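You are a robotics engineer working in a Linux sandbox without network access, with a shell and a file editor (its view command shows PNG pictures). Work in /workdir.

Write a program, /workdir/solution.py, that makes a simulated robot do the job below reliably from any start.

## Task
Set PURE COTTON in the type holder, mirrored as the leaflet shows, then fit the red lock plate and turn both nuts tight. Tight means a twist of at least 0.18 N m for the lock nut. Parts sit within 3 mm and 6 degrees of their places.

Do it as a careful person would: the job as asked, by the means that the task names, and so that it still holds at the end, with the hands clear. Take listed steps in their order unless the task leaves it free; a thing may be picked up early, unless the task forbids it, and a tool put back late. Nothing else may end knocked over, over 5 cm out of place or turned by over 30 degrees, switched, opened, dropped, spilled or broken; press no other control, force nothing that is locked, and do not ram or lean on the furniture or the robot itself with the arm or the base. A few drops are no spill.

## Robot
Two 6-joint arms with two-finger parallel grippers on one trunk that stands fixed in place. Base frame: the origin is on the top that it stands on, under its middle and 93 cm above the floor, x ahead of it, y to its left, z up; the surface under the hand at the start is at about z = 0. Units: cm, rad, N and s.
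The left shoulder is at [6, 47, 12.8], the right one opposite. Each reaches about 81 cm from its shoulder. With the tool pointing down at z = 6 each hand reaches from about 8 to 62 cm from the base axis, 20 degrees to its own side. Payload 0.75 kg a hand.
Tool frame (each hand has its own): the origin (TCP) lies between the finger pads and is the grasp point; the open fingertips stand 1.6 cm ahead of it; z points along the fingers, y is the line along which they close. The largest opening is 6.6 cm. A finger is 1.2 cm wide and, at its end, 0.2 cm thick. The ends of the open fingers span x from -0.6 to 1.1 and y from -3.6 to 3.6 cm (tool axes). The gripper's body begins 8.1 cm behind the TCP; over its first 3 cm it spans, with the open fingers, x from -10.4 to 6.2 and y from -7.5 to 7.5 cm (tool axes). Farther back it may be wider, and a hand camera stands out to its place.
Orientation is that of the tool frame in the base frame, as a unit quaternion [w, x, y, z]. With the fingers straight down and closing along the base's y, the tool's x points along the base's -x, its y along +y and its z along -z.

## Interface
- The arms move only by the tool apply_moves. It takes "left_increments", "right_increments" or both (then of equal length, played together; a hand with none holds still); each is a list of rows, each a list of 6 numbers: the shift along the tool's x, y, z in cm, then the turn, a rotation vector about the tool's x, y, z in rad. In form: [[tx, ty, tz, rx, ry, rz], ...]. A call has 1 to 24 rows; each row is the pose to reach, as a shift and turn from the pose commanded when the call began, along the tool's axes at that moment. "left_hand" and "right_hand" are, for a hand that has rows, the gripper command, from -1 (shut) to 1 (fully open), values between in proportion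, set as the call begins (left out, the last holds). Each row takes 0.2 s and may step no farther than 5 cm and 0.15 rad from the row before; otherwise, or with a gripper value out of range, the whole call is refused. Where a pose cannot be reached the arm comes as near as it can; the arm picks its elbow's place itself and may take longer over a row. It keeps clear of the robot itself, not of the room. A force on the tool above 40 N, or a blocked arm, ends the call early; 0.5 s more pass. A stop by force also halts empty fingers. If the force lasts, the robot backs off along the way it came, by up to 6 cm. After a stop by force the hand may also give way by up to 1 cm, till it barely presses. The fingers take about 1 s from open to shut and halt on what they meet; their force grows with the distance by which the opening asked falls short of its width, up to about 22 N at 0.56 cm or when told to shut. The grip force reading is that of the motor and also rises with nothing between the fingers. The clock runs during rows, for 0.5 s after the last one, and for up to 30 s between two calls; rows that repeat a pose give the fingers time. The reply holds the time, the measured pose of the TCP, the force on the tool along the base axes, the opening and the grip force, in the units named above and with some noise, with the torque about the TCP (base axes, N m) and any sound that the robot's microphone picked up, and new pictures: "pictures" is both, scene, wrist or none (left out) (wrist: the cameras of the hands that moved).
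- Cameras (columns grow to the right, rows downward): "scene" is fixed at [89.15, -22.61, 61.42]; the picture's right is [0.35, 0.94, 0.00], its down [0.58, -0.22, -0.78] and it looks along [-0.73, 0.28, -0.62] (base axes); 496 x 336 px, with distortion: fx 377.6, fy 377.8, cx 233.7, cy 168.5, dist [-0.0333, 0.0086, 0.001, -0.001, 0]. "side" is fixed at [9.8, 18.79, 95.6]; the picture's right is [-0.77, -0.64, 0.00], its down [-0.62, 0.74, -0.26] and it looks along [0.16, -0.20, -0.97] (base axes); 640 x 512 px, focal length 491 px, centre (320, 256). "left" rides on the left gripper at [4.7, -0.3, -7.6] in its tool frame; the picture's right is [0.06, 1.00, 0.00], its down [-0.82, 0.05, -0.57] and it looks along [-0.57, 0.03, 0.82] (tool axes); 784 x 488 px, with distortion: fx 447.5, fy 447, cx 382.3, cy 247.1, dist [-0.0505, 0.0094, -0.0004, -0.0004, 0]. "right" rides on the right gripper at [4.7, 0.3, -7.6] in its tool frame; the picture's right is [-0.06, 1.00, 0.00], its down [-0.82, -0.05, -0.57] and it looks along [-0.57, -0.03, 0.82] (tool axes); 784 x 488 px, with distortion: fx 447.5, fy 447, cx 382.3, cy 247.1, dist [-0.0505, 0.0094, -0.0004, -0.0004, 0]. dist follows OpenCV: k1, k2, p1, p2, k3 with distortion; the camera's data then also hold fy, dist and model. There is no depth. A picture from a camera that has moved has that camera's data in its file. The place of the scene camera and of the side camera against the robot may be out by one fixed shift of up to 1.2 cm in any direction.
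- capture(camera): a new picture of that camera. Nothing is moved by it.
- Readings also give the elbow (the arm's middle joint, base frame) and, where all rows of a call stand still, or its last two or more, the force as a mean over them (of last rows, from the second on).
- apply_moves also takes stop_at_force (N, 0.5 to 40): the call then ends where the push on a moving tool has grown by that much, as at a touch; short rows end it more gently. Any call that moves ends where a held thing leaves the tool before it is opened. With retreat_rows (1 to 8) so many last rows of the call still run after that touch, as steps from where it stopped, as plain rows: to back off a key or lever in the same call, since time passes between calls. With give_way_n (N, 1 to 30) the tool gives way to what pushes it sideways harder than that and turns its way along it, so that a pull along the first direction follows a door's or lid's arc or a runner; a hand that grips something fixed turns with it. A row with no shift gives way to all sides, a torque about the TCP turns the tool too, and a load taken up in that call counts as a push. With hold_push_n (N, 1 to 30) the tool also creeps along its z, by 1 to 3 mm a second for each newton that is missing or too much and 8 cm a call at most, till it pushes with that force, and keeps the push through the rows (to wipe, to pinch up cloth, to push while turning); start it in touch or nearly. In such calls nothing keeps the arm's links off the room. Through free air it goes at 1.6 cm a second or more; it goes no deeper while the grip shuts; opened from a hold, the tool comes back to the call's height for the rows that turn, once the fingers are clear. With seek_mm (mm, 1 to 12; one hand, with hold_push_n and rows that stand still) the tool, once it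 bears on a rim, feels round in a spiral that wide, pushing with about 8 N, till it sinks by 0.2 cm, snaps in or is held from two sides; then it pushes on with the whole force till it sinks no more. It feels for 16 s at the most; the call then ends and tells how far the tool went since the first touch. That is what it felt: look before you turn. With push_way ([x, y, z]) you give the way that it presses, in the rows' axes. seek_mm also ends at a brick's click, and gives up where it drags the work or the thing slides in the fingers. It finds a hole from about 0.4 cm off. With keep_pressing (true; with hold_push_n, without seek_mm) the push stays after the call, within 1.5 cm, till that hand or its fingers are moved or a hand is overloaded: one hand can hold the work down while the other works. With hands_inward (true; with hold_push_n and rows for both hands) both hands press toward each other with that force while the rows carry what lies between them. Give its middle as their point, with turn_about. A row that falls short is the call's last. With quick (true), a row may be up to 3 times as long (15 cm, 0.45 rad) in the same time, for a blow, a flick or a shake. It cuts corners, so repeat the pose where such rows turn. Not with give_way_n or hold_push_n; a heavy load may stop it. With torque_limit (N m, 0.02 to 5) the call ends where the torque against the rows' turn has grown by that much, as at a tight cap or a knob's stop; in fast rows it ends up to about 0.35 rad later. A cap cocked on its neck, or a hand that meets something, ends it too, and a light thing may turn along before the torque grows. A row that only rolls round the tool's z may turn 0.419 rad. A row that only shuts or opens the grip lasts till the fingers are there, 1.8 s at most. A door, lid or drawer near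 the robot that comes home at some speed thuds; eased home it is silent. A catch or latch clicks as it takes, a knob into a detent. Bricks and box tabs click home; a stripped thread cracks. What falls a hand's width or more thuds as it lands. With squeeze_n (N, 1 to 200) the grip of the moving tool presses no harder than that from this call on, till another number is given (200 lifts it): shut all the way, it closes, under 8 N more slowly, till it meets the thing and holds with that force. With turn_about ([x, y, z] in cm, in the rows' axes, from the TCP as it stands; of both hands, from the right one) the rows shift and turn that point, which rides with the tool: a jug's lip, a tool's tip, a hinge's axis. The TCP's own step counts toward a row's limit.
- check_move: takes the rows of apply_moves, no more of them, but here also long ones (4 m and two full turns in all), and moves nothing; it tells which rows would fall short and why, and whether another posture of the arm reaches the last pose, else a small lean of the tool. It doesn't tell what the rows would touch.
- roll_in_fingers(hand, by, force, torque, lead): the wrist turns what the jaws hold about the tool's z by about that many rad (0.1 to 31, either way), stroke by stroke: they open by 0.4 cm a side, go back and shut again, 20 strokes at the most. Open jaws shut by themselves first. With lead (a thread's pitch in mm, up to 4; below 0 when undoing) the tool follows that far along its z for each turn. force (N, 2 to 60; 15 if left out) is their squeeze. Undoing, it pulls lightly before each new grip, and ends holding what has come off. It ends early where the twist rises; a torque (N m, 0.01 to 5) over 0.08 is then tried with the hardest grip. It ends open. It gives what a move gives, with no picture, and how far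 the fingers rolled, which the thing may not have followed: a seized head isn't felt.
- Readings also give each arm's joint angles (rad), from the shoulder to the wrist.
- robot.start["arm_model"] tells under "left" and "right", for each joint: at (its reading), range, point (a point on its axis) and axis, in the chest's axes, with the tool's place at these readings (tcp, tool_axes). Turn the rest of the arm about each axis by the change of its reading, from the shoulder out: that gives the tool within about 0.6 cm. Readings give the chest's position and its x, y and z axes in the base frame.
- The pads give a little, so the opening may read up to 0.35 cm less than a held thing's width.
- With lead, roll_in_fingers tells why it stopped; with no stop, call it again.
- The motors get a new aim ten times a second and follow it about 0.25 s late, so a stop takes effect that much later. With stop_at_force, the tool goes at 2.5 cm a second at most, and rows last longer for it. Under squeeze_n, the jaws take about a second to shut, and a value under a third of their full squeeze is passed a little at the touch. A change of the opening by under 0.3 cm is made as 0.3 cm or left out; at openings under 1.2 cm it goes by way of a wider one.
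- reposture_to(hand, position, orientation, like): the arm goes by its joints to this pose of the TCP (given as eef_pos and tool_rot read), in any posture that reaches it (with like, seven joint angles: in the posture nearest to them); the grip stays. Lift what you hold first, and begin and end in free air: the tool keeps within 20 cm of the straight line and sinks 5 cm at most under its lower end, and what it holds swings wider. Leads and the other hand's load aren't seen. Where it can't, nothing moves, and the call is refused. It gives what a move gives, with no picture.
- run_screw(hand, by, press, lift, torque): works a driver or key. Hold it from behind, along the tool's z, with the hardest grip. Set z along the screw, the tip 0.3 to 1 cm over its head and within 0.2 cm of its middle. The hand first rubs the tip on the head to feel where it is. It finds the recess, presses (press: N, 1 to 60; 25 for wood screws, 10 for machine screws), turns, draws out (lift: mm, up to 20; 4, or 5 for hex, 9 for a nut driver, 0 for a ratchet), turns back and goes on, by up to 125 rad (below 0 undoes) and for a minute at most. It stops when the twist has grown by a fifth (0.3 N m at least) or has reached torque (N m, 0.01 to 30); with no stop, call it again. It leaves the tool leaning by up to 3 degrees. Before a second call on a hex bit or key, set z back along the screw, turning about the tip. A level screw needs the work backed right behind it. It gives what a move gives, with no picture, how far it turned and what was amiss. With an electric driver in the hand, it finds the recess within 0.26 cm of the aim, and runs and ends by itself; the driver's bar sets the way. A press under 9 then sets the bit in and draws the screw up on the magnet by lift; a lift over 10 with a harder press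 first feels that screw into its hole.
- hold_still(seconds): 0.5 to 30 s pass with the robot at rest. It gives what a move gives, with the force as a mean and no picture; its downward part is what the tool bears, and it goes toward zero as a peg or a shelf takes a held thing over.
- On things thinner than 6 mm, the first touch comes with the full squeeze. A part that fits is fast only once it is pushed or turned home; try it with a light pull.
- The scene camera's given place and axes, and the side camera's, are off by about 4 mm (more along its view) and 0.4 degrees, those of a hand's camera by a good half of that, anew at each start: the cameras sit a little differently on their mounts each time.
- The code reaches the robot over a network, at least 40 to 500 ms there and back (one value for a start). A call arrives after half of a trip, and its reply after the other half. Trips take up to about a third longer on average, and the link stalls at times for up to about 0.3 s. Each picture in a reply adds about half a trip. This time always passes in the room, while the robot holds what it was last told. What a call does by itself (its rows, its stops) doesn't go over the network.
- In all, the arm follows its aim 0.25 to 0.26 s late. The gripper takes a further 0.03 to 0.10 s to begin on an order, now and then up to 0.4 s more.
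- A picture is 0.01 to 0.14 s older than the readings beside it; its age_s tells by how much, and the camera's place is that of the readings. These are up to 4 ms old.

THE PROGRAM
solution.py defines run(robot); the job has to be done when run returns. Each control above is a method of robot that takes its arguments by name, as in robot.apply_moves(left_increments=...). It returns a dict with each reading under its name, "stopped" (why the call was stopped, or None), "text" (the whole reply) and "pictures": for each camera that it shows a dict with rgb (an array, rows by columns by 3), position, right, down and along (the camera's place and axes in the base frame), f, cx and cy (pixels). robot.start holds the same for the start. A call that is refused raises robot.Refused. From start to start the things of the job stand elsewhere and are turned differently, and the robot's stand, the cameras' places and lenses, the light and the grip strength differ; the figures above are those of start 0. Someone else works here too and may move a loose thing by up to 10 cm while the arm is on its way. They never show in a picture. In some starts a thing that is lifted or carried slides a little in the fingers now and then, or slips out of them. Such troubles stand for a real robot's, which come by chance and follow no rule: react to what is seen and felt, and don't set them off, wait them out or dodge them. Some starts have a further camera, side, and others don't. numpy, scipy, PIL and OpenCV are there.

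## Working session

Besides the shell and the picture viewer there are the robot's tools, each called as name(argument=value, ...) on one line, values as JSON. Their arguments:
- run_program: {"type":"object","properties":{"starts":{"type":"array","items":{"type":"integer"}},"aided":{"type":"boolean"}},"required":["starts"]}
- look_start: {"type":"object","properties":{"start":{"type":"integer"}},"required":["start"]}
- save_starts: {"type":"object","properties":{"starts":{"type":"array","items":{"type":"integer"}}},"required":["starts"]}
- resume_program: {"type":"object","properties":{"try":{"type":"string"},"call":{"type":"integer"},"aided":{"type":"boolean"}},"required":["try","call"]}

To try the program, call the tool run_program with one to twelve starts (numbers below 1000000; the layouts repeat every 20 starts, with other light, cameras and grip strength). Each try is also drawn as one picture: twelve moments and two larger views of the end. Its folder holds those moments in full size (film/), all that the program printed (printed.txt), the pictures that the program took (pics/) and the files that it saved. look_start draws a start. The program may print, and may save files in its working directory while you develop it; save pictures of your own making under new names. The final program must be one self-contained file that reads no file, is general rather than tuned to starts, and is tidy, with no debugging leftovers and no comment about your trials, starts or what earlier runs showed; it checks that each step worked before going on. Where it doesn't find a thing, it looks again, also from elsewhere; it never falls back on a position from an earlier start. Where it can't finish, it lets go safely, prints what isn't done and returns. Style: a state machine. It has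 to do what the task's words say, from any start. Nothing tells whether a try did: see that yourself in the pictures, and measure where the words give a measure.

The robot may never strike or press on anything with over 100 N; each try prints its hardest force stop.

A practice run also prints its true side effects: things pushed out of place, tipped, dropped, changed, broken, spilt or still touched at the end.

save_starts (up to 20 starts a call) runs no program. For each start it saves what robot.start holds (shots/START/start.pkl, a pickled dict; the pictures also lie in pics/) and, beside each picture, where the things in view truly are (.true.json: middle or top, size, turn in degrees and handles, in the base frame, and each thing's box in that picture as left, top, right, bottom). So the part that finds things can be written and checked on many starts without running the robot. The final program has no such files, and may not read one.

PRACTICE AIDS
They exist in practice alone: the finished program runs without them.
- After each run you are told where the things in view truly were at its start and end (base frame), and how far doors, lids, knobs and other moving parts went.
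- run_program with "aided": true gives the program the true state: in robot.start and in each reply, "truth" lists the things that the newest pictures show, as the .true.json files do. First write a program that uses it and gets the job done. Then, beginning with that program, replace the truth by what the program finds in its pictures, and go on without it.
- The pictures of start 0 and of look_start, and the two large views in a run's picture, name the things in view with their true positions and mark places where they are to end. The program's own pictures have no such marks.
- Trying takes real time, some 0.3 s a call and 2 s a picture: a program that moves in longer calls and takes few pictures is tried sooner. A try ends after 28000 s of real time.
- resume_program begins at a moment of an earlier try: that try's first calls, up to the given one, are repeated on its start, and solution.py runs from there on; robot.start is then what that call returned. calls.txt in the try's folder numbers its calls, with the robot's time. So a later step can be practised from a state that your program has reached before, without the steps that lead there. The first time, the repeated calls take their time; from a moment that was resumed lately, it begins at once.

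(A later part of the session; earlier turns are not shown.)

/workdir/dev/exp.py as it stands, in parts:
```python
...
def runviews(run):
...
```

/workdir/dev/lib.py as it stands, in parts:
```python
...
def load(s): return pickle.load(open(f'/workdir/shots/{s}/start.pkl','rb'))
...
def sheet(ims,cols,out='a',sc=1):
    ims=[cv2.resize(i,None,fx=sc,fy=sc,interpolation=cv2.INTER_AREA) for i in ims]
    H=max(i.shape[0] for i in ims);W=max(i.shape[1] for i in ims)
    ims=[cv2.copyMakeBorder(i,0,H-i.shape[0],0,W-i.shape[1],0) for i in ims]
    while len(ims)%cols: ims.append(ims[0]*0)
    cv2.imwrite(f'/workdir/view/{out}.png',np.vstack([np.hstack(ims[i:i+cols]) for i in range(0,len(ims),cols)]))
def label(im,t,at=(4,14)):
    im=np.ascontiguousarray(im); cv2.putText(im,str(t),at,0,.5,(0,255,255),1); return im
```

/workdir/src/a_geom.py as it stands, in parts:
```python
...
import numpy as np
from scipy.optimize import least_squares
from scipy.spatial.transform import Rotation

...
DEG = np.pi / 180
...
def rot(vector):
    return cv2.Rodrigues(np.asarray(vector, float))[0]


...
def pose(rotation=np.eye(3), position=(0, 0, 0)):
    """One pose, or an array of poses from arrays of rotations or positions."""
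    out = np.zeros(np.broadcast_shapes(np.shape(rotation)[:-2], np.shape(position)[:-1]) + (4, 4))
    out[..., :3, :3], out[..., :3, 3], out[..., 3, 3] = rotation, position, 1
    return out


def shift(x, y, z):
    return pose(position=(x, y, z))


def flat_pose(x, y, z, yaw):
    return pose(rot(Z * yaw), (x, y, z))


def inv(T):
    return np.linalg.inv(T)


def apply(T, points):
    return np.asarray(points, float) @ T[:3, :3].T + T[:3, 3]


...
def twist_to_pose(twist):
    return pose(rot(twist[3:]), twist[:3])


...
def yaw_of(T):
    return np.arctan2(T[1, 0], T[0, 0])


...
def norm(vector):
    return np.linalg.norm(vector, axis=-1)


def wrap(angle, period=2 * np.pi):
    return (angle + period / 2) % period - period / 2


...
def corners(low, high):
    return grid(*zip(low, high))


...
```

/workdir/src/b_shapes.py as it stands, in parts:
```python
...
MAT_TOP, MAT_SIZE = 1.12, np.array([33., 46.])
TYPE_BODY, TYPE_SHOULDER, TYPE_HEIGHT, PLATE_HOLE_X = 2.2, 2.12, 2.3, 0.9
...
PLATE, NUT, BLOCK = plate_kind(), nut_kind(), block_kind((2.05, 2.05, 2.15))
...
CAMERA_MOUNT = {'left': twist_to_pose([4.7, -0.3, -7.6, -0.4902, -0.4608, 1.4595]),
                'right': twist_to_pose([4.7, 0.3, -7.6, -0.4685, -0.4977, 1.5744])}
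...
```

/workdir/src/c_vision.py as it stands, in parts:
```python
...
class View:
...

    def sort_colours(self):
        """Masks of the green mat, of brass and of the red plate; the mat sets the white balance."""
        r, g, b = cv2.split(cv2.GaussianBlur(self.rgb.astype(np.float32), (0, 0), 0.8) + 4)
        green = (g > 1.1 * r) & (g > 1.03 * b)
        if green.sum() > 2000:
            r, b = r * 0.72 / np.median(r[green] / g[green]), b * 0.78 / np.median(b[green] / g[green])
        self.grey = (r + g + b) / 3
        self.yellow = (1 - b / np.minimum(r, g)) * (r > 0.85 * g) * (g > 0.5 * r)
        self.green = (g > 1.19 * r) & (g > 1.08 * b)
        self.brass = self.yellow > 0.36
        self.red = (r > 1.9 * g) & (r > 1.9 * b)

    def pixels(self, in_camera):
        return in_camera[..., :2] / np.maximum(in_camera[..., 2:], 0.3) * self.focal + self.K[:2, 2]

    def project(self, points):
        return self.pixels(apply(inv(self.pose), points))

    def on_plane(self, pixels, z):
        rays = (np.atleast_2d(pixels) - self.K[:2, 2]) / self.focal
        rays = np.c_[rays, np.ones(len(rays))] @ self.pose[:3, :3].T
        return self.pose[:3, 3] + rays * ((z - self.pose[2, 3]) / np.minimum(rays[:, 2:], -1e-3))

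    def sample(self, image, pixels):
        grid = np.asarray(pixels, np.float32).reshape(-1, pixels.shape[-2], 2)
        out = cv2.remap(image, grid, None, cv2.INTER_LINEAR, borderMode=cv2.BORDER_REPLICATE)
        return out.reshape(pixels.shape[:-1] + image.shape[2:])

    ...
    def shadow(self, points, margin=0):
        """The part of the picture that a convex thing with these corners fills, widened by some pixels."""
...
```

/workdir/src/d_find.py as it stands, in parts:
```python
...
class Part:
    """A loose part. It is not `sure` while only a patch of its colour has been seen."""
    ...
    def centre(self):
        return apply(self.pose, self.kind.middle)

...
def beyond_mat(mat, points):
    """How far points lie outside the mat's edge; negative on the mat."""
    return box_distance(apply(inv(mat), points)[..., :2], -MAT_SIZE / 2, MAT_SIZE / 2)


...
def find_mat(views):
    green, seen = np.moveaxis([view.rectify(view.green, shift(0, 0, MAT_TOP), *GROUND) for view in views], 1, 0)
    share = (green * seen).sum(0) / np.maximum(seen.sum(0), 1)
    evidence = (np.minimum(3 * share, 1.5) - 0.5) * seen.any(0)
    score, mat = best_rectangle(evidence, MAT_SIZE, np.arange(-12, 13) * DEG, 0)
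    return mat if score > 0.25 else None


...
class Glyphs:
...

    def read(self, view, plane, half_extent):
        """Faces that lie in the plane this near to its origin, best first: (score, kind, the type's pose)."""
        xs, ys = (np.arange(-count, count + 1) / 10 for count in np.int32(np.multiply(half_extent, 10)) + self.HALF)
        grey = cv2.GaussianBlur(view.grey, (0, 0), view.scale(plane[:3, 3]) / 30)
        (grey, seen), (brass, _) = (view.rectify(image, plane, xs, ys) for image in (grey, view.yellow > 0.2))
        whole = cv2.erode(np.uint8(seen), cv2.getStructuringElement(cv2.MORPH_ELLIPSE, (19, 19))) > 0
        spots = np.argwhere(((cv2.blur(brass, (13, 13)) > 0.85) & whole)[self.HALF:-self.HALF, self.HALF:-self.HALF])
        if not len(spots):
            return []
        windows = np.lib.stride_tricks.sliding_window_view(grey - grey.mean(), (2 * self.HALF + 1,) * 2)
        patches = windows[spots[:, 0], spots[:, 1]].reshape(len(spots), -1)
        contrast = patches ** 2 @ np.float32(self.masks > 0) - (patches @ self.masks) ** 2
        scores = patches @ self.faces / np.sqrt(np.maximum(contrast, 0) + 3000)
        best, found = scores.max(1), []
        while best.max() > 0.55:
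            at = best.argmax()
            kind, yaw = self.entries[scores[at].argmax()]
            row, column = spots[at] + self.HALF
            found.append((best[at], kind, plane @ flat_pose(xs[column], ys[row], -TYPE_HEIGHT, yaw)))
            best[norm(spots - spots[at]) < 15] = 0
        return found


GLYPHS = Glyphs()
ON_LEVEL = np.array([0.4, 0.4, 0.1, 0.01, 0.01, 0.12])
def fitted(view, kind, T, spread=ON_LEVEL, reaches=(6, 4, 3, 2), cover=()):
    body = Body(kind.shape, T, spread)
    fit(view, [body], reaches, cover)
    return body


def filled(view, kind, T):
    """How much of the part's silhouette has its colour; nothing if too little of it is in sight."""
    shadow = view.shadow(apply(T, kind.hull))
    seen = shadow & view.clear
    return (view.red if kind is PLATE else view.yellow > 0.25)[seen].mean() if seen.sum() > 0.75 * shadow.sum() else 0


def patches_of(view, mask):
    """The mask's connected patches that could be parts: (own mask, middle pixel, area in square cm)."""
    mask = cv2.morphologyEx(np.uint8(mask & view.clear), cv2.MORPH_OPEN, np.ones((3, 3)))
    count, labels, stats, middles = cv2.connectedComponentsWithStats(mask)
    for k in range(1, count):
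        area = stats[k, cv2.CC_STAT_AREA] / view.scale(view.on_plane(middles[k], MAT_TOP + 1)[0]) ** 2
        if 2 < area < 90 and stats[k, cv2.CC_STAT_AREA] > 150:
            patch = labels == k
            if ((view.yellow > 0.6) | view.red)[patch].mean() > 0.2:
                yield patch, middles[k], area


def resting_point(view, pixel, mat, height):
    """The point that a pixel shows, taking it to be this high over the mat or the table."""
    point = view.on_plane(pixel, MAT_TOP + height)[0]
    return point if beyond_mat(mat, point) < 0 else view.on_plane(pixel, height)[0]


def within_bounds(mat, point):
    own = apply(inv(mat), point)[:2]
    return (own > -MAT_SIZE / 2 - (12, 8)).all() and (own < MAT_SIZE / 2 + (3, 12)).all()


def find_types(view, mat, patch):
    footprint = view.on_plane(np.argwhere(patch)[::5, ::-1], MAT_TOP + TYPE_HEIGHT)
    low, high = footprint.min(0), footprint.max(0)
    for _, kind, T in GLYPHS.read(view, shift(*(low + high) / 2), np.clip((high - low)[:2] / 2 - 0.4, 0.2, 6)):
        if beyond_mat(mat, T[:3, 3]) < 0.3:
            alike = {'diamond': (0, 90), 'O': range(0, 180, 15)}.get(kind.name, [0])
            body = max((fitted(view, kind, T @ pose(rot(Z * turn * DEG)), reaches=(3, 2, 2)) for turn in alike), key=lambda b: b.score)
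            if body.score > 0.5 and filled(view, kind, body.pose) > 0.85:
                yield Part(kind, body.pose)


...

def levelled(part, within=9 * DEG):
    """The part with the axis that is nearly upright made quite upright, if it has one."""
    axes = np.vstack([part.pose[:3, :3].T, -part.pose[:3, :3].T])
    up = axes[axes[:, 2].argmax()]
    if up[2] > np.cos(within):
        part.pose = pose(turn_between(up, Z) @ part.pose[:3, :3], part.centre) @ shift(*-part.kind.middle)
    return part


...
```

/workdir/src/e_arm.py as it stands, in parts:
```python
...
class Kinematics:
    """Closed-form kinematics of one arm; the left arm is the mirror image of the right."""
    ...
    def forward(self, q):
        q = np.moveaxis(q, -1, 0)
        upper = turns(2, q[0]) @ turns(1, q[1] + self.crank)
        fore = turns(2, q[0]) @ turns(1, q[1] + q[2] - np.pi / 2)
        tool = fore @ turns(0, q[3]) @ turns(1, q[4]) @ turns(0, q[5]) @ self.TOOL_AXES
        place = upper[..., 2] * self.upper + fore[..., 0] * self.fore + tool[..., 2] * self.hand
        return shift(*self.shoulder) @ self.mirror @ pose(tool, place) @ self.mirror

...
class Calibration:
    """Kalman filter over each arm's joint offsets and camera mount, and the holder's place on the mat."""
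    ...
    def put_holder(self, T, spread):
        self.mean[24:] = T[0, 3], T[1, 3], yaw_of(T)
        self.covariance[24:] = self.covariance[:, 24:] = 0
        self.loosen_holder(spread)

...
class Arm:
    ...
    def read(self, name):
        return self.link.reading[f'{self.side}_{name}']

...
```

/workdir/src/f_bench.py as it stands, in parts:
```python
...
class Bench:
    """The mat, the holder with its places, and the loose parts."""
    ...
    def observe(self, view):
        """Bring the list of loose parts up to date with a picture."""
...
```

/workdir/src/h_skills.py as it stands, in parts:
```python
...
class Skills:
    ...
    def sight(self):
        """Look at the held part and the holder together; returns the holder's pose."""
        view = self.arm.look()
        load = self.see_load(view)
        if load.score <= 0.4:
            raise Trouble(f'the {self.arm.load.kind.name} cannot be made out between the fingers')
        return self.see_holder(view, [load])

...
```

View /workdir/view/a.png

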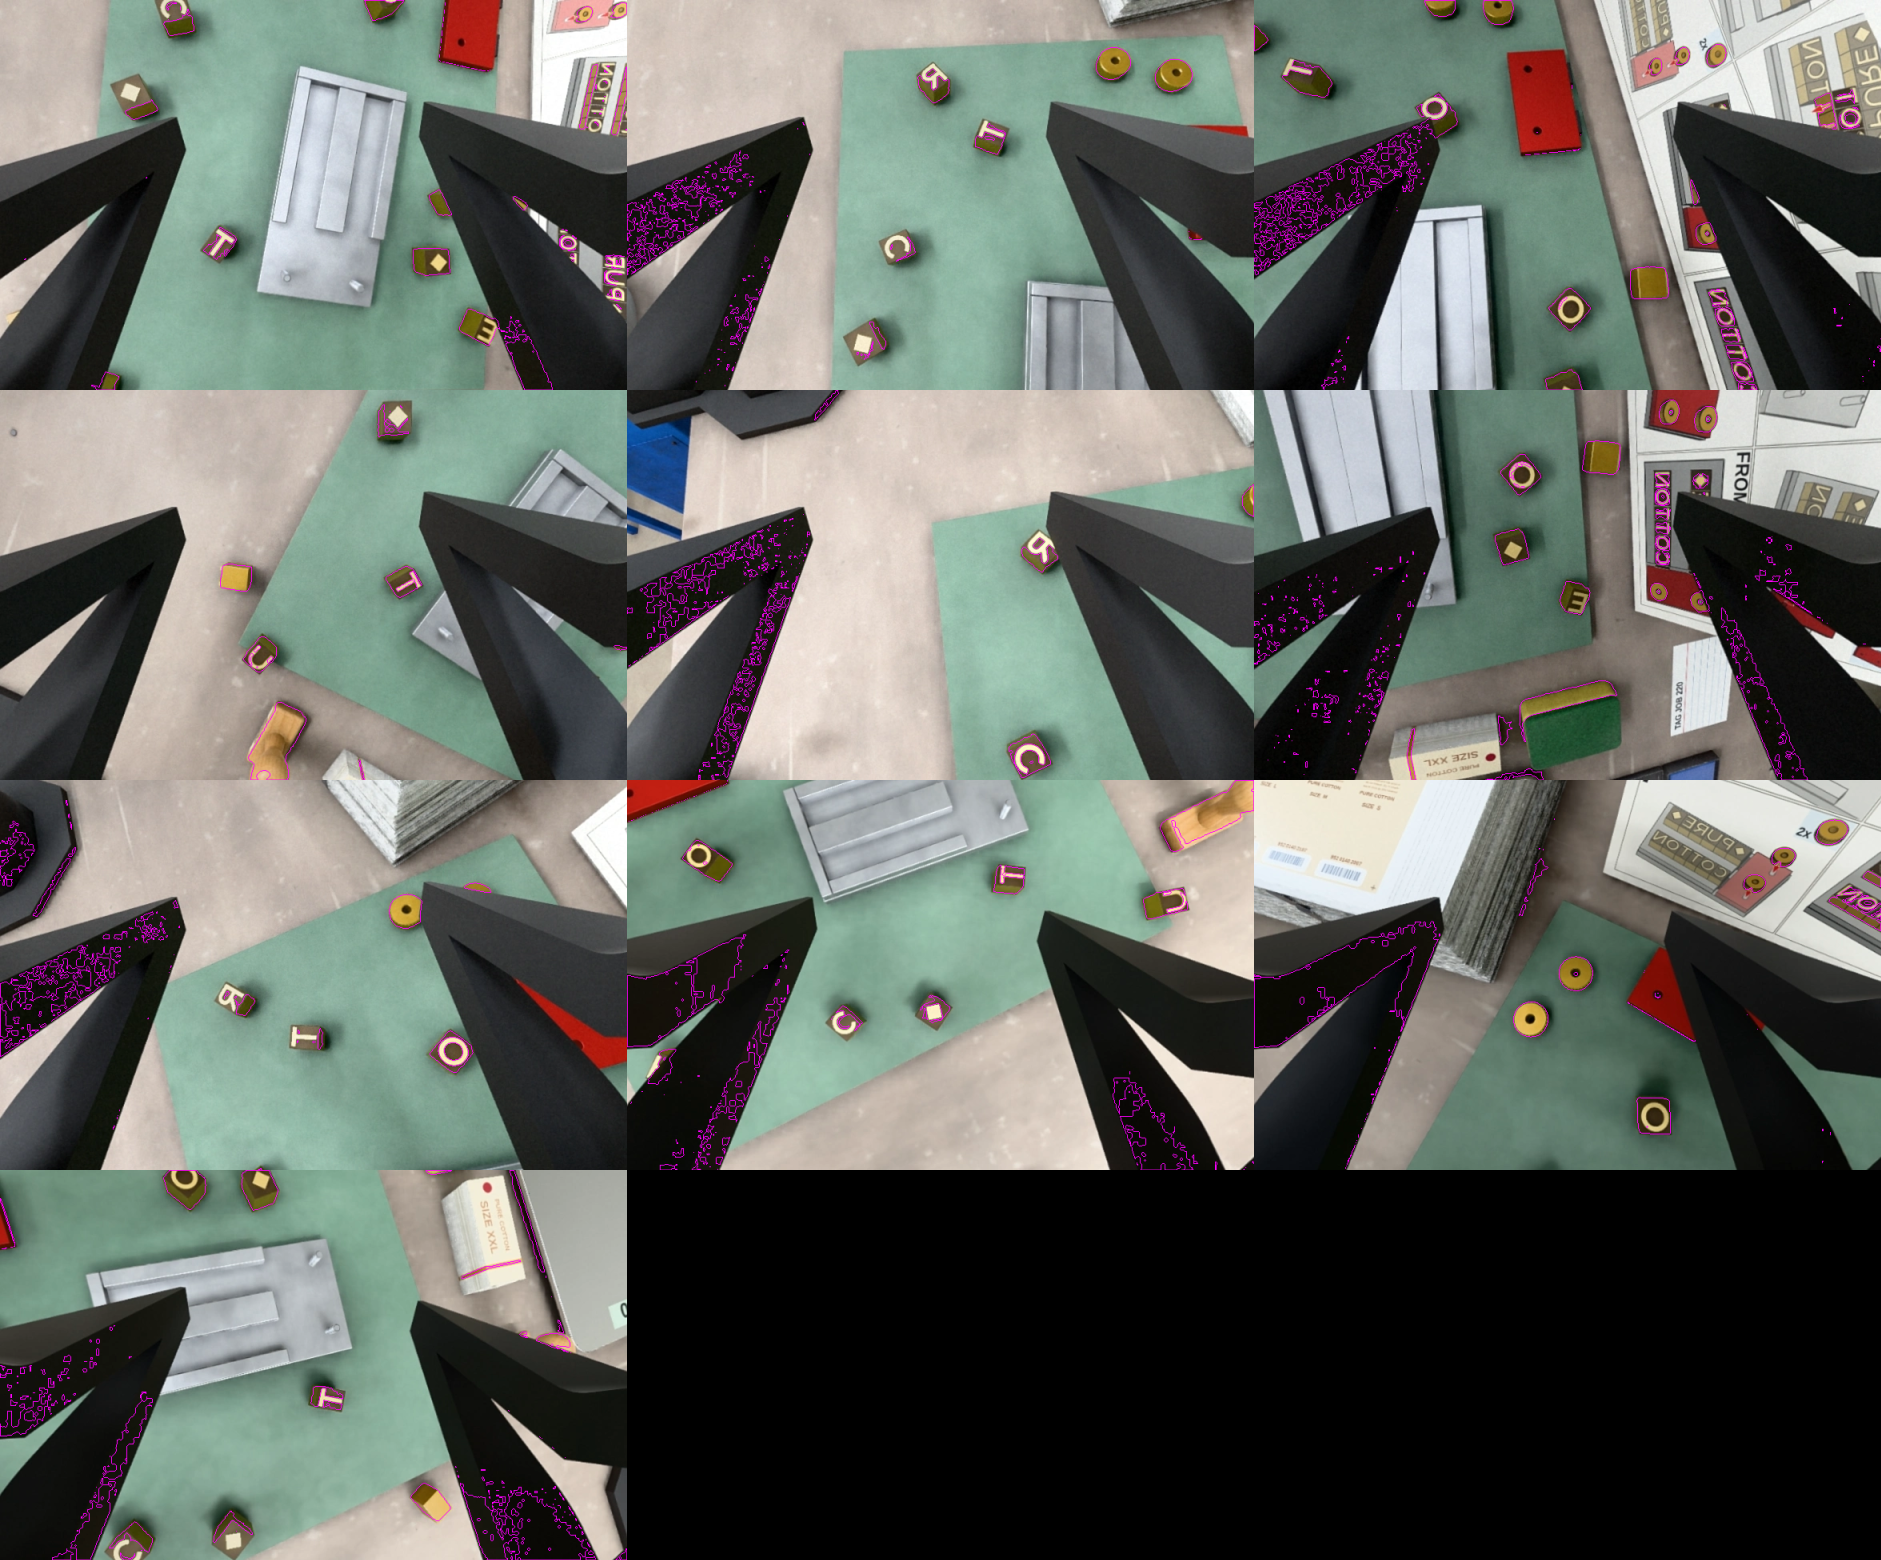

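```bash
cd /workdir; cat > dev/d20.py <<'EOF'
from exp import *
RUNS=[103,104,106,100,108,109,111,114,117,107,118,101]
def data(s):
    V=runviews(f'020_start{s}'); things=pickle.load(open(f'/workdir/runs/020_start{s}/things.pkl','rb'))
    sv=[v for v in V if v.d['state']=='survey']
    # re-pose with final calibration
    st=load(s%20); cal=V[-1].d['cal'][0] if V[-1].d['state']!='survey' else sv[-1].d['cal'][0]
    for v in V:
        first=0 if v.d['side']=='left' else 12
        k=Kinematics(v.d['side'],st)
        old=v.d['cal'][0]
        delta=inv(k.forward(v.d['q']+old[first:first+6]))@k.forward(v.d['q']+cal[first:first+6])
        v.pose=v.d['tool']@delta@CAMERA_MOUNT[v.d['side']]@twist_to_pose(cal[first+6:first+12])
    H=flat_pose(*cal[24:26],MAT_TOP,cal[26]); t=things[0]; HT=flat_pose(*t['centre'][:2],MAT_TOP,t['yaw']*DEG)
    M=H@inv(HT)
    for t in things: t['at']=apply(M,t['centre']); t['turn']=t['yaw']*DEG+yaw_of(M)
    mat=find_mat(sv)
    return V,sv,things,mat,H
EOF
cat > dev/t43.py <<'EOF'
from d20 import *
cols={'part':(0,200,255),'mat':(0,200,0),'table':(200,100,255),'holder':(255,200,100)}
ims=[]
for s in RUNS:
    V,sv,things,mat,H=data(s)
    P={k:[] for k in cols}
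    for v in sv:
        rgb=cv2.GaussianBlur(v.rgb.astype(np.float32),(0,0),.8)+4
        allp=np.zeros(v.clear.shape,bool); core=allp.copy()
        for t in things[1:]:
            allp|=v.shadow(t['at']+corners((-2,)*3,(2,)*3)*(3 if 'plate' in t['name'] else 1))
            if 'type' in t['name']: core|=v.shadow(t['at']+corners((-.5,)*3,(.5,)*3))
        hold=v.shadow(apply(H,corners((-8,-4,1),(8,4,1)))); hb=v.shadow(apply(H,corners((-10,-6,0),(10,6,3))))
        m=v.shadow(apply(mat,corners((-15,-22,1),(15,22,1)))); tb=v.shadow(apply(mat,corners((-25,-22,0),(-18.5,22,0))))
        for k,mask,n in (('part',core,300),('mat',m&~allp&~hb,200),('table',tb&~allp,200),('holder',hold&~allp,200)):
            p=rgb[mask&v.clear]
            if len(p)>50: P[k].append(p[np.random.randint(len(p),size=n)])
    im=np.zeros((400,400,3),np.uint8)
    for g in np.arange(-2,1,.25): 
        cv2.line(im,(int(150+g*300),0),(int(150+g*300),400),(50,50,50) if g else (120,120,120)); cv2.line(im,(0,int(60-g*200)),(400,int(60-g*200)),(50,50,50) if g else (120,120,120))
    for k in ('mat','table','holder','part'):
        p=np.vstack(P[k]); u,w=np.log(p[:,0]/p[:,1]),np.log(p[:,2]/p[:,1])
        im[np.clip(60-w*200,0,399).astype(int),np.clip(150+u*300,0,399).astype(int)]=cols[k]
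    ims.append(label(im,s))
sheet(ims,4)
EOF
cd dev; python3 t43.py
```

```text
(no output)
```

View /workdir/view/a.png

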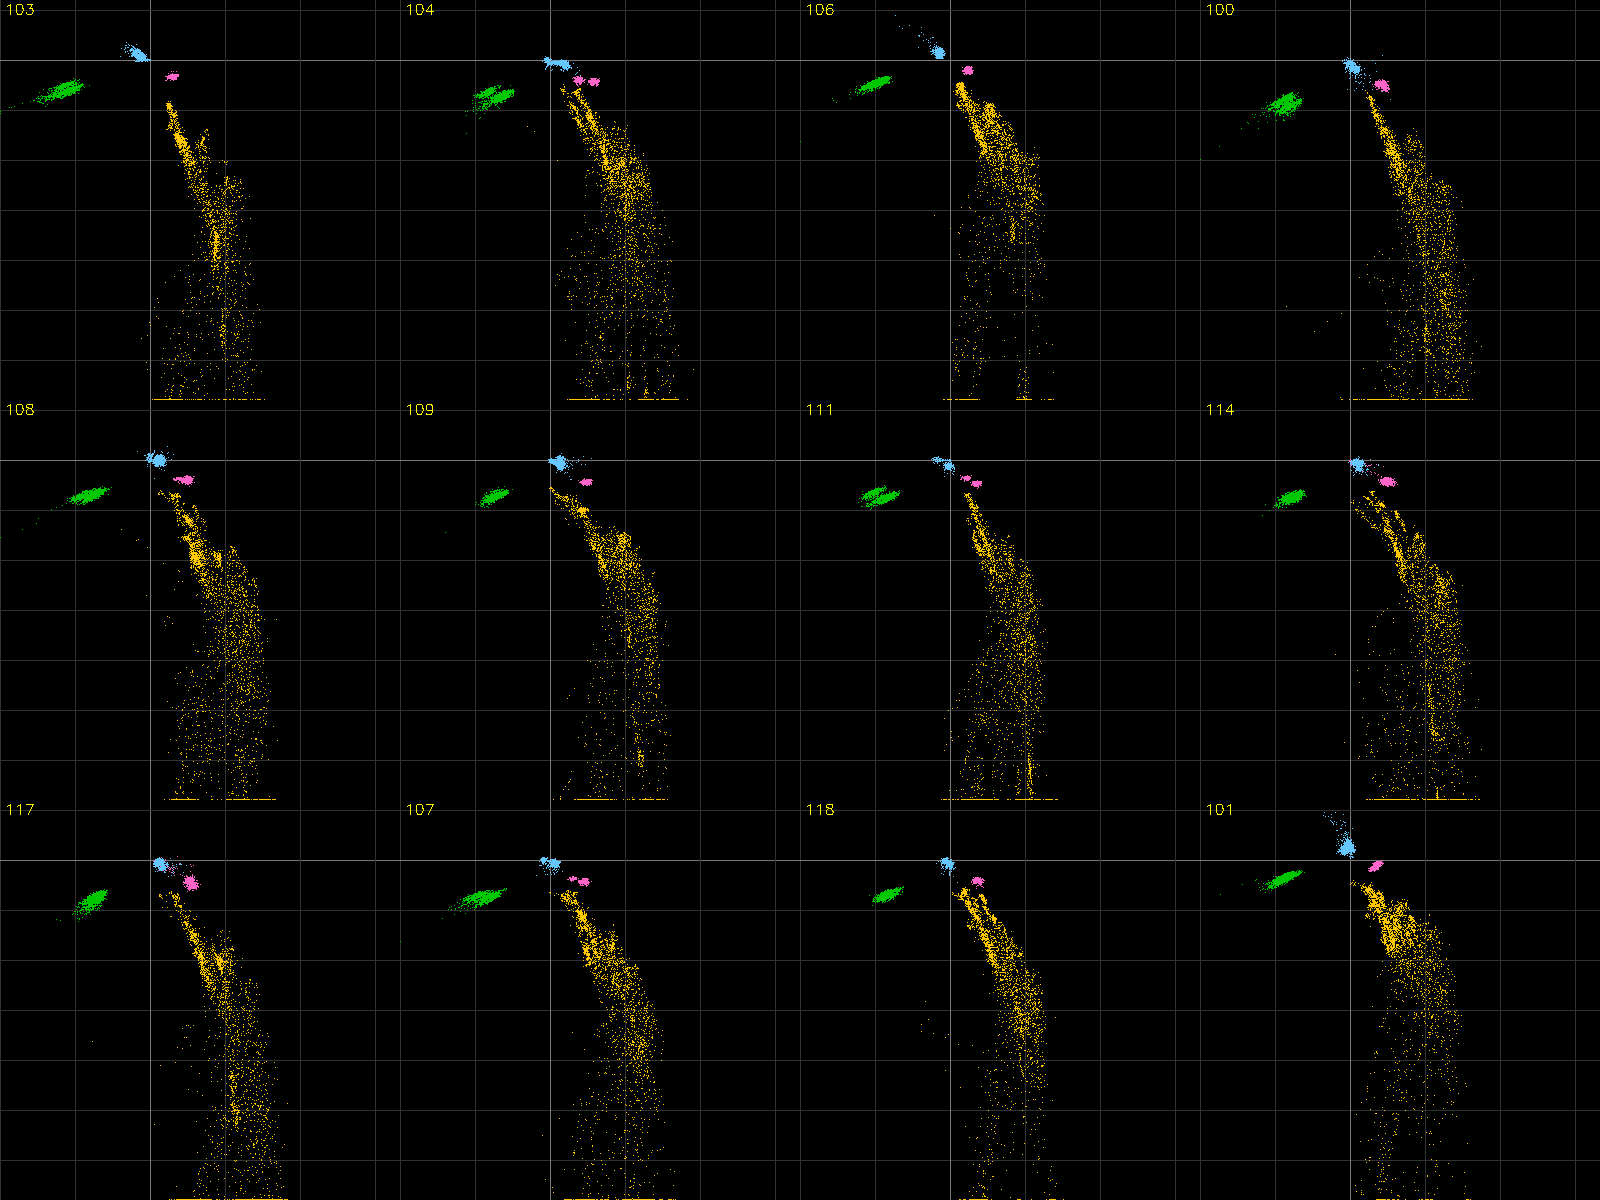

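```bash
cd /workdir; mkdir -p backups/src3; cp src/*.py backups/src3/; python3 - <<'EOF'
import re
p='src/c_vision.py'; s=open(p).read()
s=s.replace("""        self.yellow = (1 - b / np.minimum(r, g)) * (r > 0.85 * g) * (g > 0.5 * r)
        self.green = (g > 1.19 * r) & (g > 1.08 * b)
        self.brass = self.yellow > 0.36
        self.red = (r > 1.9 * g) & (r > 1.9 * b)
""","""        self.green = (g > 1.19 * r) & (g > 1.08 * b)
        self.warm = (r > 1.16 * b) & (r > 0.87 * g) & (g > 0.6 * r)
        self.brass = self.warm & (b < 0.74 * g) & (r < (1.7 - 0.7 * b / g) * g)
        self.red = (r > 1.6 * g) & (r > 1.6 * b) & (b > 0.65 * g)
""")
open(p,'w').write(s)
EOF
cat > dev/t44.py <<'EOF'
from d20 import *
ims=[]
for s in map(int,sys.argv[2:]):
    V,sv,things,mat,H=data(s)
    for v in (sv if sys.argv[1]=='s' else [v for v in V if v.d['state'].startswith('cand')]):
        im=v.rgb[:,:,::-1].copy()
        for m,col in ((v.brass,(255,0,255)),(v.red,(255,255,0))):
            m=cv2.morphologyEx(np.uint8(m&v.clear),cv2.MORPH_OPEN,np.ones((3,3)))
            c,_=cv2.findContours(m,cv2.RETR_LIST,cv2.CHAIN_APPROX_NONE); cv2.drawContours(im,c,-1,col,1)
        ims.append(im)
sheet(ims[:12],3,sc=.75)
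EOF
cd dev; python3 t44.py s 104
```

```text
(no output)
```

View /workdir/view/a.png

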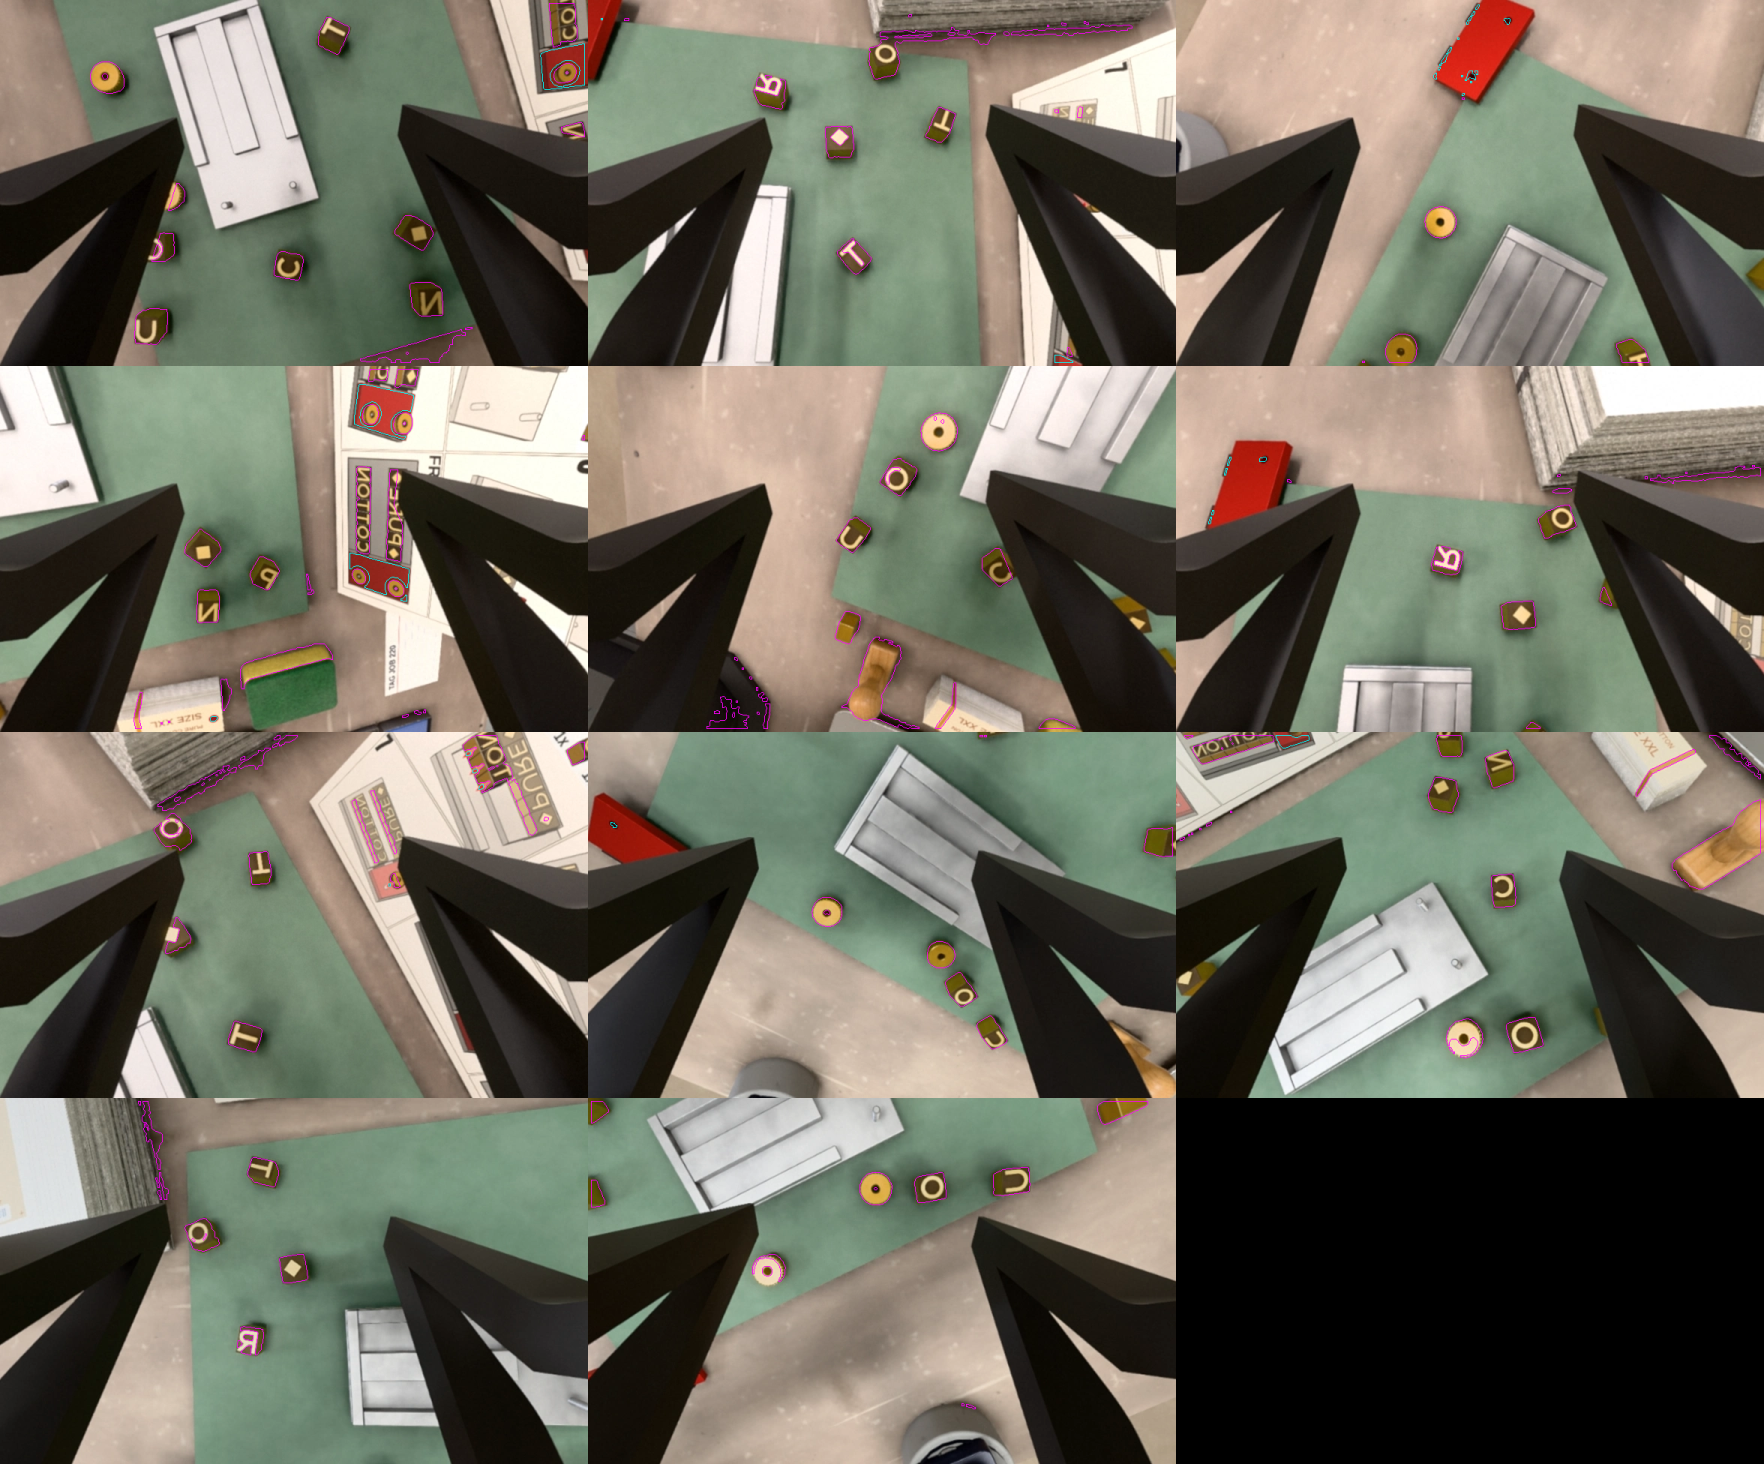

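```bash
cd /workdir; python3 - <<'EOF'
p='src/c_vision.py'; s=open(p).read()
a=s.index("    def sort_colours(self):"); b=s.index("    def pixels(self")
s=s[:a]+'''    def sort_colours(self):
        """Masks of the green mat, of brass and of the red plate; the mat sets the white balance.

        `warm` also takes in brass that glints, but the table too.
        """
        r, g, b = cv2.split(cv2.GaussianBlur(self.rgb.astype(np.float32), (0, 0), 0.8) + 4)
        green = (g > 1.1 * r) & (g > 1.03 * b)
        if green.sum() > 2000:
            r, b = r * 0.72 / np.median(r[green] / g[green]), b * 0.78 / np.median(b[green] / g[green])
        self.grey = (r + g + b) / 3
        self.green = (g > 1.19 * r) & (g > 1.08 * b)
        self.red = (r > 1.9 * g) & (r > 1.9 * b)
        self.warm = (r > 1.16 * b + 2) & (r > 0.87 * g) & (g > 0.58 * r)
        self.brass = self.warm & (b < 0.77 * g - 5)
        self.golden = self.warm & (b < 0.45 * g - 2)

'''+s[b:]
s=s.replace('''    def sample(self, image, pixels):''','''    def ground(self, z):
        """For each pixel, the point that it shows on the level z."""
        pixels = np.stack(np.meshgrid(*map(np.arange, self.size)), -1)
        return self.on_plane(pixels.reshape(-1, 2), z).reshape(*self.clear.shape, 3)

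    def sample(self, image, pixels):''')
open(p,'w').write(s)

p='src/d_find.py'; s=open(p).read()
s=s.replace("""    def read(self, view, plane, half_extent):""","""    def read(self, view, plane, half_extent):""")
s=s.replace("(grey, view.yellow > 0.2))","(grey, view.warm))")
a=s.index("def filled("); b=s.index("def levelled(")
s=s[:a]+'''def filled(view, kind, T):
    """How much of the part's silhouette has its colour; nothing if too little of it is in sight."""
    shadow = view.shadow(apply(T, kind.hull))
    seen = shadow & view.clear
    return (view.red if kind is PLATE else view.warm)[seen].mean() if seen.sum() > 0.75 * shadow.sum() else 0


def patches_of(view, mask):
    """The connected patches of a mask."""
    mask = cv2.morphologyEx(np.uint8(mask & view.clear), cv2.MORPH_OPEN, np.ones((3, 3)))
    count, labels, stats, _ = cv2.connectedComponentsWithStats(cv2.morphologyEx(mask, cv2.MORPH_CLOSE, np.ones((5, 5))))
    return [labels == k for k in range(1, count) if stats[k, cv2.CC_STAT_AREA] > 200]


def lumps_of(view, patch):
    """The middle pixels of those parts of a patch that are wide enough to be a type or a nut."""
    solid = np.uint8(binary_fill_holes(patch))
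    scale = view.scale(view.on_plane(np.argwhere(patch).mean(0)[::-1], MAT_TOP + 1)[0])
    width = cv2.GaussianBlur(cv2.distanceTransform(solid, cv2.DIST_L2, 5), (0, 0), 0.3 * scale) / scale
    while width.max() > 0.42:
        row, column = np.unravel_index(width.argmax(), width.shape)
        yield np.array([column, row], float)
        cv2.circle(width, (int(column), int(row)), int(2.3 * scale), 0, -1)


def resting_point(view, pixel, mat, height):
    """The point that a pixel shows, taking it to be this high over the mat or the table."""
    point = view.on_plane(pixel, MAT_TOP + height)[0]
    return point if beyond_mat(mat, point) < 0 else view.on_plane(pixel, height)[0]


def find_types(view, mat, patch):
    """The types in a patch that stand on the mat."""
    footprint = view.on_plane(np.argwhere(patch)[::5, ::-1], MAT_TOP + TYPE_HEIGHT)
    low, high = footprint.min(0), footprint.max(0)
    for _, kind, T in GLYPHS.read(view, shift(*(low + high) / 2), np.clip((high - low)[:2] / 2 - 0.4, 0.2, 6)):
        if beyond_mat(mat, T[:3, 3]) < 0.8:
            alike = {'diamond': (0, 90), 'O': range(0, 180, 15)}.get(kind.name, [0])
            body = max((fitted(view, kind, T @ pose(rot(Z * turn * DEG)), reaches=(3, 2, 2)) for turn in alike), key=lambda b: b.score)
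            if body.score > 0.5 and filled(view, kind, body.pose) > 0.85:
                yield Part(kind, body.pose)


def find_flat(view, mat, kind, patch, middle):
    """The nut or the plate if that, lying flat on the mat, is what the patch shows there."""
    point = view.on_plane(middle, MAT_TOP + kind.middle[2])[0]
    starts = [shift(*point - kind.middle)]
    if kind is PLATE:
        _, sides, angle = cv2.minAreaRect(np.float32(view.on_plane(np.argwhere(patch)[::3, ::-1], point[2])[:, :2]))
        yaw = angle * DEG + (sides[0] > sides[1]) * np.pi / 2
        starts = [starts[0] @ pose(rot(Z * (yaw + turn))) for turn in (0, np.pi)]
    spread = ON_LEVEL * (1, 1, 1, 1, 1, kind is PLATE)
    body = max((fitted(view, kind, T, spread, (10, 6, 3, 2)) for T in starts), key=lambda b: b.score)
    if body.score > 0.62 and filled(view, kind, body.pose) > 0.85 and beyond_mat(mat, body.pose[:3, 3]) < -0.4:
        return Part(kind, body.pose)


def uncovered(view, parts):
    """The pixels that none of these parts fills."""
    free = np.ones(view.clear.shape, bool)
    for part in parts:
        free &= ~view.shadow(part.hull, 1 + 0.22 * view.scale(part.centre))
    return free


def find_parts(view, mat, known):
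    """The parts in the picture besides the known ones; what does not lie as usual comes back unsure."""
    def unsure(kind, pixel):
        return Part(kind, shift(*resting_point(view, pixel, mat, kind.middle[2]) - kind.middle), sure=False)

    ground = apply(inv(mat), view.ground(MAT_TOP))[..., :2]
    free = uncovered(view, known) & (ground > -MAT_SIZE / 2 - (12, 8)).all(-1) & (ground < MAT_SIZE / 2 + (4.6, 12)).all(-1)
    brass = free & (view.brass | view.warm & (abs(ground) < MAT_SIZE / 2 - 0.9).all(-1))
    found = [part for patch in patches_of(view, brass) for part in find_types(view, mat, patch)]
    for patch in patches_of(view, brass & uncovered(view, found)):
        for middle in lumps_of(view, patch):
            found.append(find_flat(view, mat, NUT, patch, middle) or unsure(BLOCK, middle))
    for patch in patches_of(view, free & view.red):
        middle = np.argwhere(patch).mean(0)[::-1]
        if patch.sum() > 12 * view.scale(view.on_plane(middle, MAT_TOP)[0]) ** 2:
            found.append(find_flat(view, mat, PLATE, patch, middle) or unsure(PLATE, middle))
    for part in found:
        part.distance = norm(part.centre - view.pose[:3, 3])
    return found


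'''+s[b:]
open(p,'w').write(s)
p='src/a_geom.py'; s=open(p).read()
s=s.replace("from scipy.optimize import least_squares\n","from scipy.ndimage import binary_fill_holes\n")
open(p,'w').write(s)
EOF
cat > dev/t45.py <<'EOF'
from d20 import *
def desc(p): return f"{p.kind.name if p.sure else '?' + p.kind.name}@{p.centre[:2].round(1)}"
for s in (map(int,sys.argv[1:]) if len(sys.argv)>1 else RUNS):
    V,sv,things,mat,H=data(s)
    cal=Calibration(); cal.put_holder(H,.1); b=Bench(mat,cal); t0=time.time()
    for v in sv: b.observe(v)
    out=[]; left=list(b.parts)
    for t in things[1:]:
        k=kind(t['name']); near=[p for p in left if norm((p.centre-t['at'])[:2])<1.6*(2 if k is PLATE else 1)]
        tag=f"{k.name}{'L'*(t['tilt']>2)}{t['at'][:2].round()}"
        if not near: out.append('MISS '+tag); continue
        p=min(near,key=lambda p:norm(p.centre-t['at'])); left.remove(p)
        if not p.sure: out.append(f"?{tag} {norm((p.centre-t['at'])[:2]):.1f} b{beyond_mat(mat,p.centre):.1f}")
        elif p.kind is not k or t['tilt']>2: out.append(f'WRONG {tag} as {p.kind.name}')
        elif k is not NUT and abs(wrap(yaw_of(p.pose)-t['turn'],k.period))>6*DEG: out.append(f"YAW {tag} {wrap(yaw_of(p.pose)-t['turn'],k.period)/DEG:.0f}")
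    print(s,len(sv),'%.0fs'%(time.time()-t0),'; '.join(out),'\n     extra',[desc(p)+' b%.1f'%beyond_mat(mat,p.centre) for p in left])
EOF
cd dev; python3 t45.py
```

```text
103 9 1s ?TL[ 18. -21.] 0.3 b2.6; ?TL[18. 24.] 0.1 b2.7; ?lock nutL[20.  6.] 0.1 b1.0 
     extra ['?type@[ 51.2 -28.6] b5.8', '?type@[ 48.2 -28.6] b5.8', '?type@[ 53.6 -28.6] b5.9', '?type@[ 27.5 -28.1] b5.4', '?type@[ 46.  -29.2] b6.5']
104 11 1s ?EL[ 23. -26.] 0.7 b2.2; ?R[36. 17.] 0.3 b-5.9; ?lock plateL[20. 22.] 2.0 b1.3 
     extra ['?type@[ 50.6 -28.8] b5.8', '?type@[ 47.5 -28.8] b5.8', '?type@[ 53.2 -28.8] b5.8', '?type@[ 27.4 -28.8] b5.8']
106 10 1s ?PL[56. -7.] 0.2 b2.0; ?NL[ 18. -17.] 0.2 b3.0 
     extra ['?type@[ 27.8 -28.5] b5.8', '?type@[ 51.3 -28.4] b5.7', '?type@[ 48.  -28.4] b5.7', '?type@[ 54.  -28.5] b5.7']
100 11 1s ?diamondL[20. 21.] 0.2 b2.7; ?RL[52. 10.] 0.6 b2.4 
     extra ['?type@[ 24.  -33.2] b5.8', '?type@[ 46.3 -32.7] b5.7', '?type@[ 43.9 -32.8] b5.7', '?type@[ 48.8 -32.7] b5.7', '?type@[ 41.2 -34.2] b7.1', '?type@[51.2 21.9] b3.7']
108 11 1s ?R[18. -1.] 0.2 b-2.0; ?UL[ 13. -12.] 1.2 b1.8; ?diamondL[ 13. -24.] 0.2 b2.7; ?OL[ 28. -30.] 0.3 b2.7; ?CL[13. -5.] 0.2 b2.5 
     extra ['?type@[ 22.8 -33.4] b5.9', '?type@[ 43.6 -33.2] b5.7', '?type@[ 47.7 -33.2] b5.7', '?type@[ 40.  -34.6] b7.1']
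109 9 1s ?RL[55. 12.] 0.1 b1.4; ?U[ 28. -16.] 0.2 b-6.4; ?PL[19. -9.] 0.8 b1.4; ?C[22. 20.] 0.2 b-1.5 
     extra ['?type@[ 26.8 -29.7] b7.4', '?type@[ 28.1 -27.9] b5.7', '?type@[ 50.  -27.8] b5.6', '?type@[ 53.1 -27.8] b5.5', '?type@[ 47.6 -27.9] b5.6', '?type@[ 44.8 -29.2] b6.9']
111 10 1s ?UL[ 33. -25.] 0.4 b2.6; ?NL[ 41. -25.] 0.3 b2.4 
     extra ['?type@[ 44.9 -29.6] b7.1', '?type@[ 48.7 -27.9] b5.4', '?type@[ 51.5 -27.9] b5.4', '?type@[ 54.  -27.9] b5.4', '?type@[ 28.5 -26.5] b4.0', '?type@[ 46.7 -28.3] b5.8']
114 11 2s ?diamondL[19. 21.] 0.2 b2.6; ?RL[31. 25.] 0.2 b2.4; ?NL[ 41. -25.] 0.2 b2.4; ?lock plate[21. 10.] 2.0 b-1.8 
     extra ['?type@[ 51.2 -28.5] b5.3', '?type@[ 48.3 -28.5] b5.3', '?type@[ 53.8 -28.6] b5.3', '?type@[ 44.1 -30.3] b7.2', '?type@[ 28.7 -26.9] b4.1', '?type@[56.1 25.7] b3.3', '?type@[52.9 25.4] b2.7']
117 10 2s ?UL[ 33. -25.] 0.5 b3.0; ?PL[26. 26.] 0.3 b2.3; ?TL[ 39. -25.] 0.2 b2.6; ?lock nut[54. -4.] 0.2 b-0.1 
     extra ['?type@[ 28.4 -28.3] b5.8', '?type@[ 27.3 -26. ] b3.5', '?type@[ 44.2 -29.7] b7.2', '?type@[ 52.4 -28.3] b5.8', '?type@[ 49.9 -28.1] b5.6', '?type@[ 55.  -28.5] b6.1', '?type@[ 47.4 -28. ] b5.5']
107 10 2s ?EL[ 30. -30.] 0.2 b2.7; ?RL[14. 17.] 0.3 b2.2 
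     extra ['?type@[ 23.3 -32.9] b5.4', '?type@[ 24.8 -34.8] b7.3', '?type@[ 48.1 -33.5] b6.0', '?type@[ 39.7 -34.6] b7.1', '?type@[ 42.3 -33.7] b6.2', '?type@[ 44.6 -33.5] b6.0']
118 10 2s ?RL[18. 18.] 0.2 b2.4; ?PL[18. -1.] 1.0 b1.3 
     extra ['?type@[ 27.8 -28.7] b5.7', '?type@[ 44.8 -29.9] b6.9', '?type@[ 50.4 -28.3] b5.3', '?type@[ 46.7 -28.3] b5.3', '?type@[ 53.  -28.3] b5.3', '?type@[55.3 26.1] b3.6']
101 10 2s ?RL[19.  5.] 0.2 b2.5; ?O[ 24. -16.] 0.4 b-2.3 
     extra ['?type@[ 53.6 -27.3] b5.3', '?type@[ 28.8 -26.8] b4.8']
```

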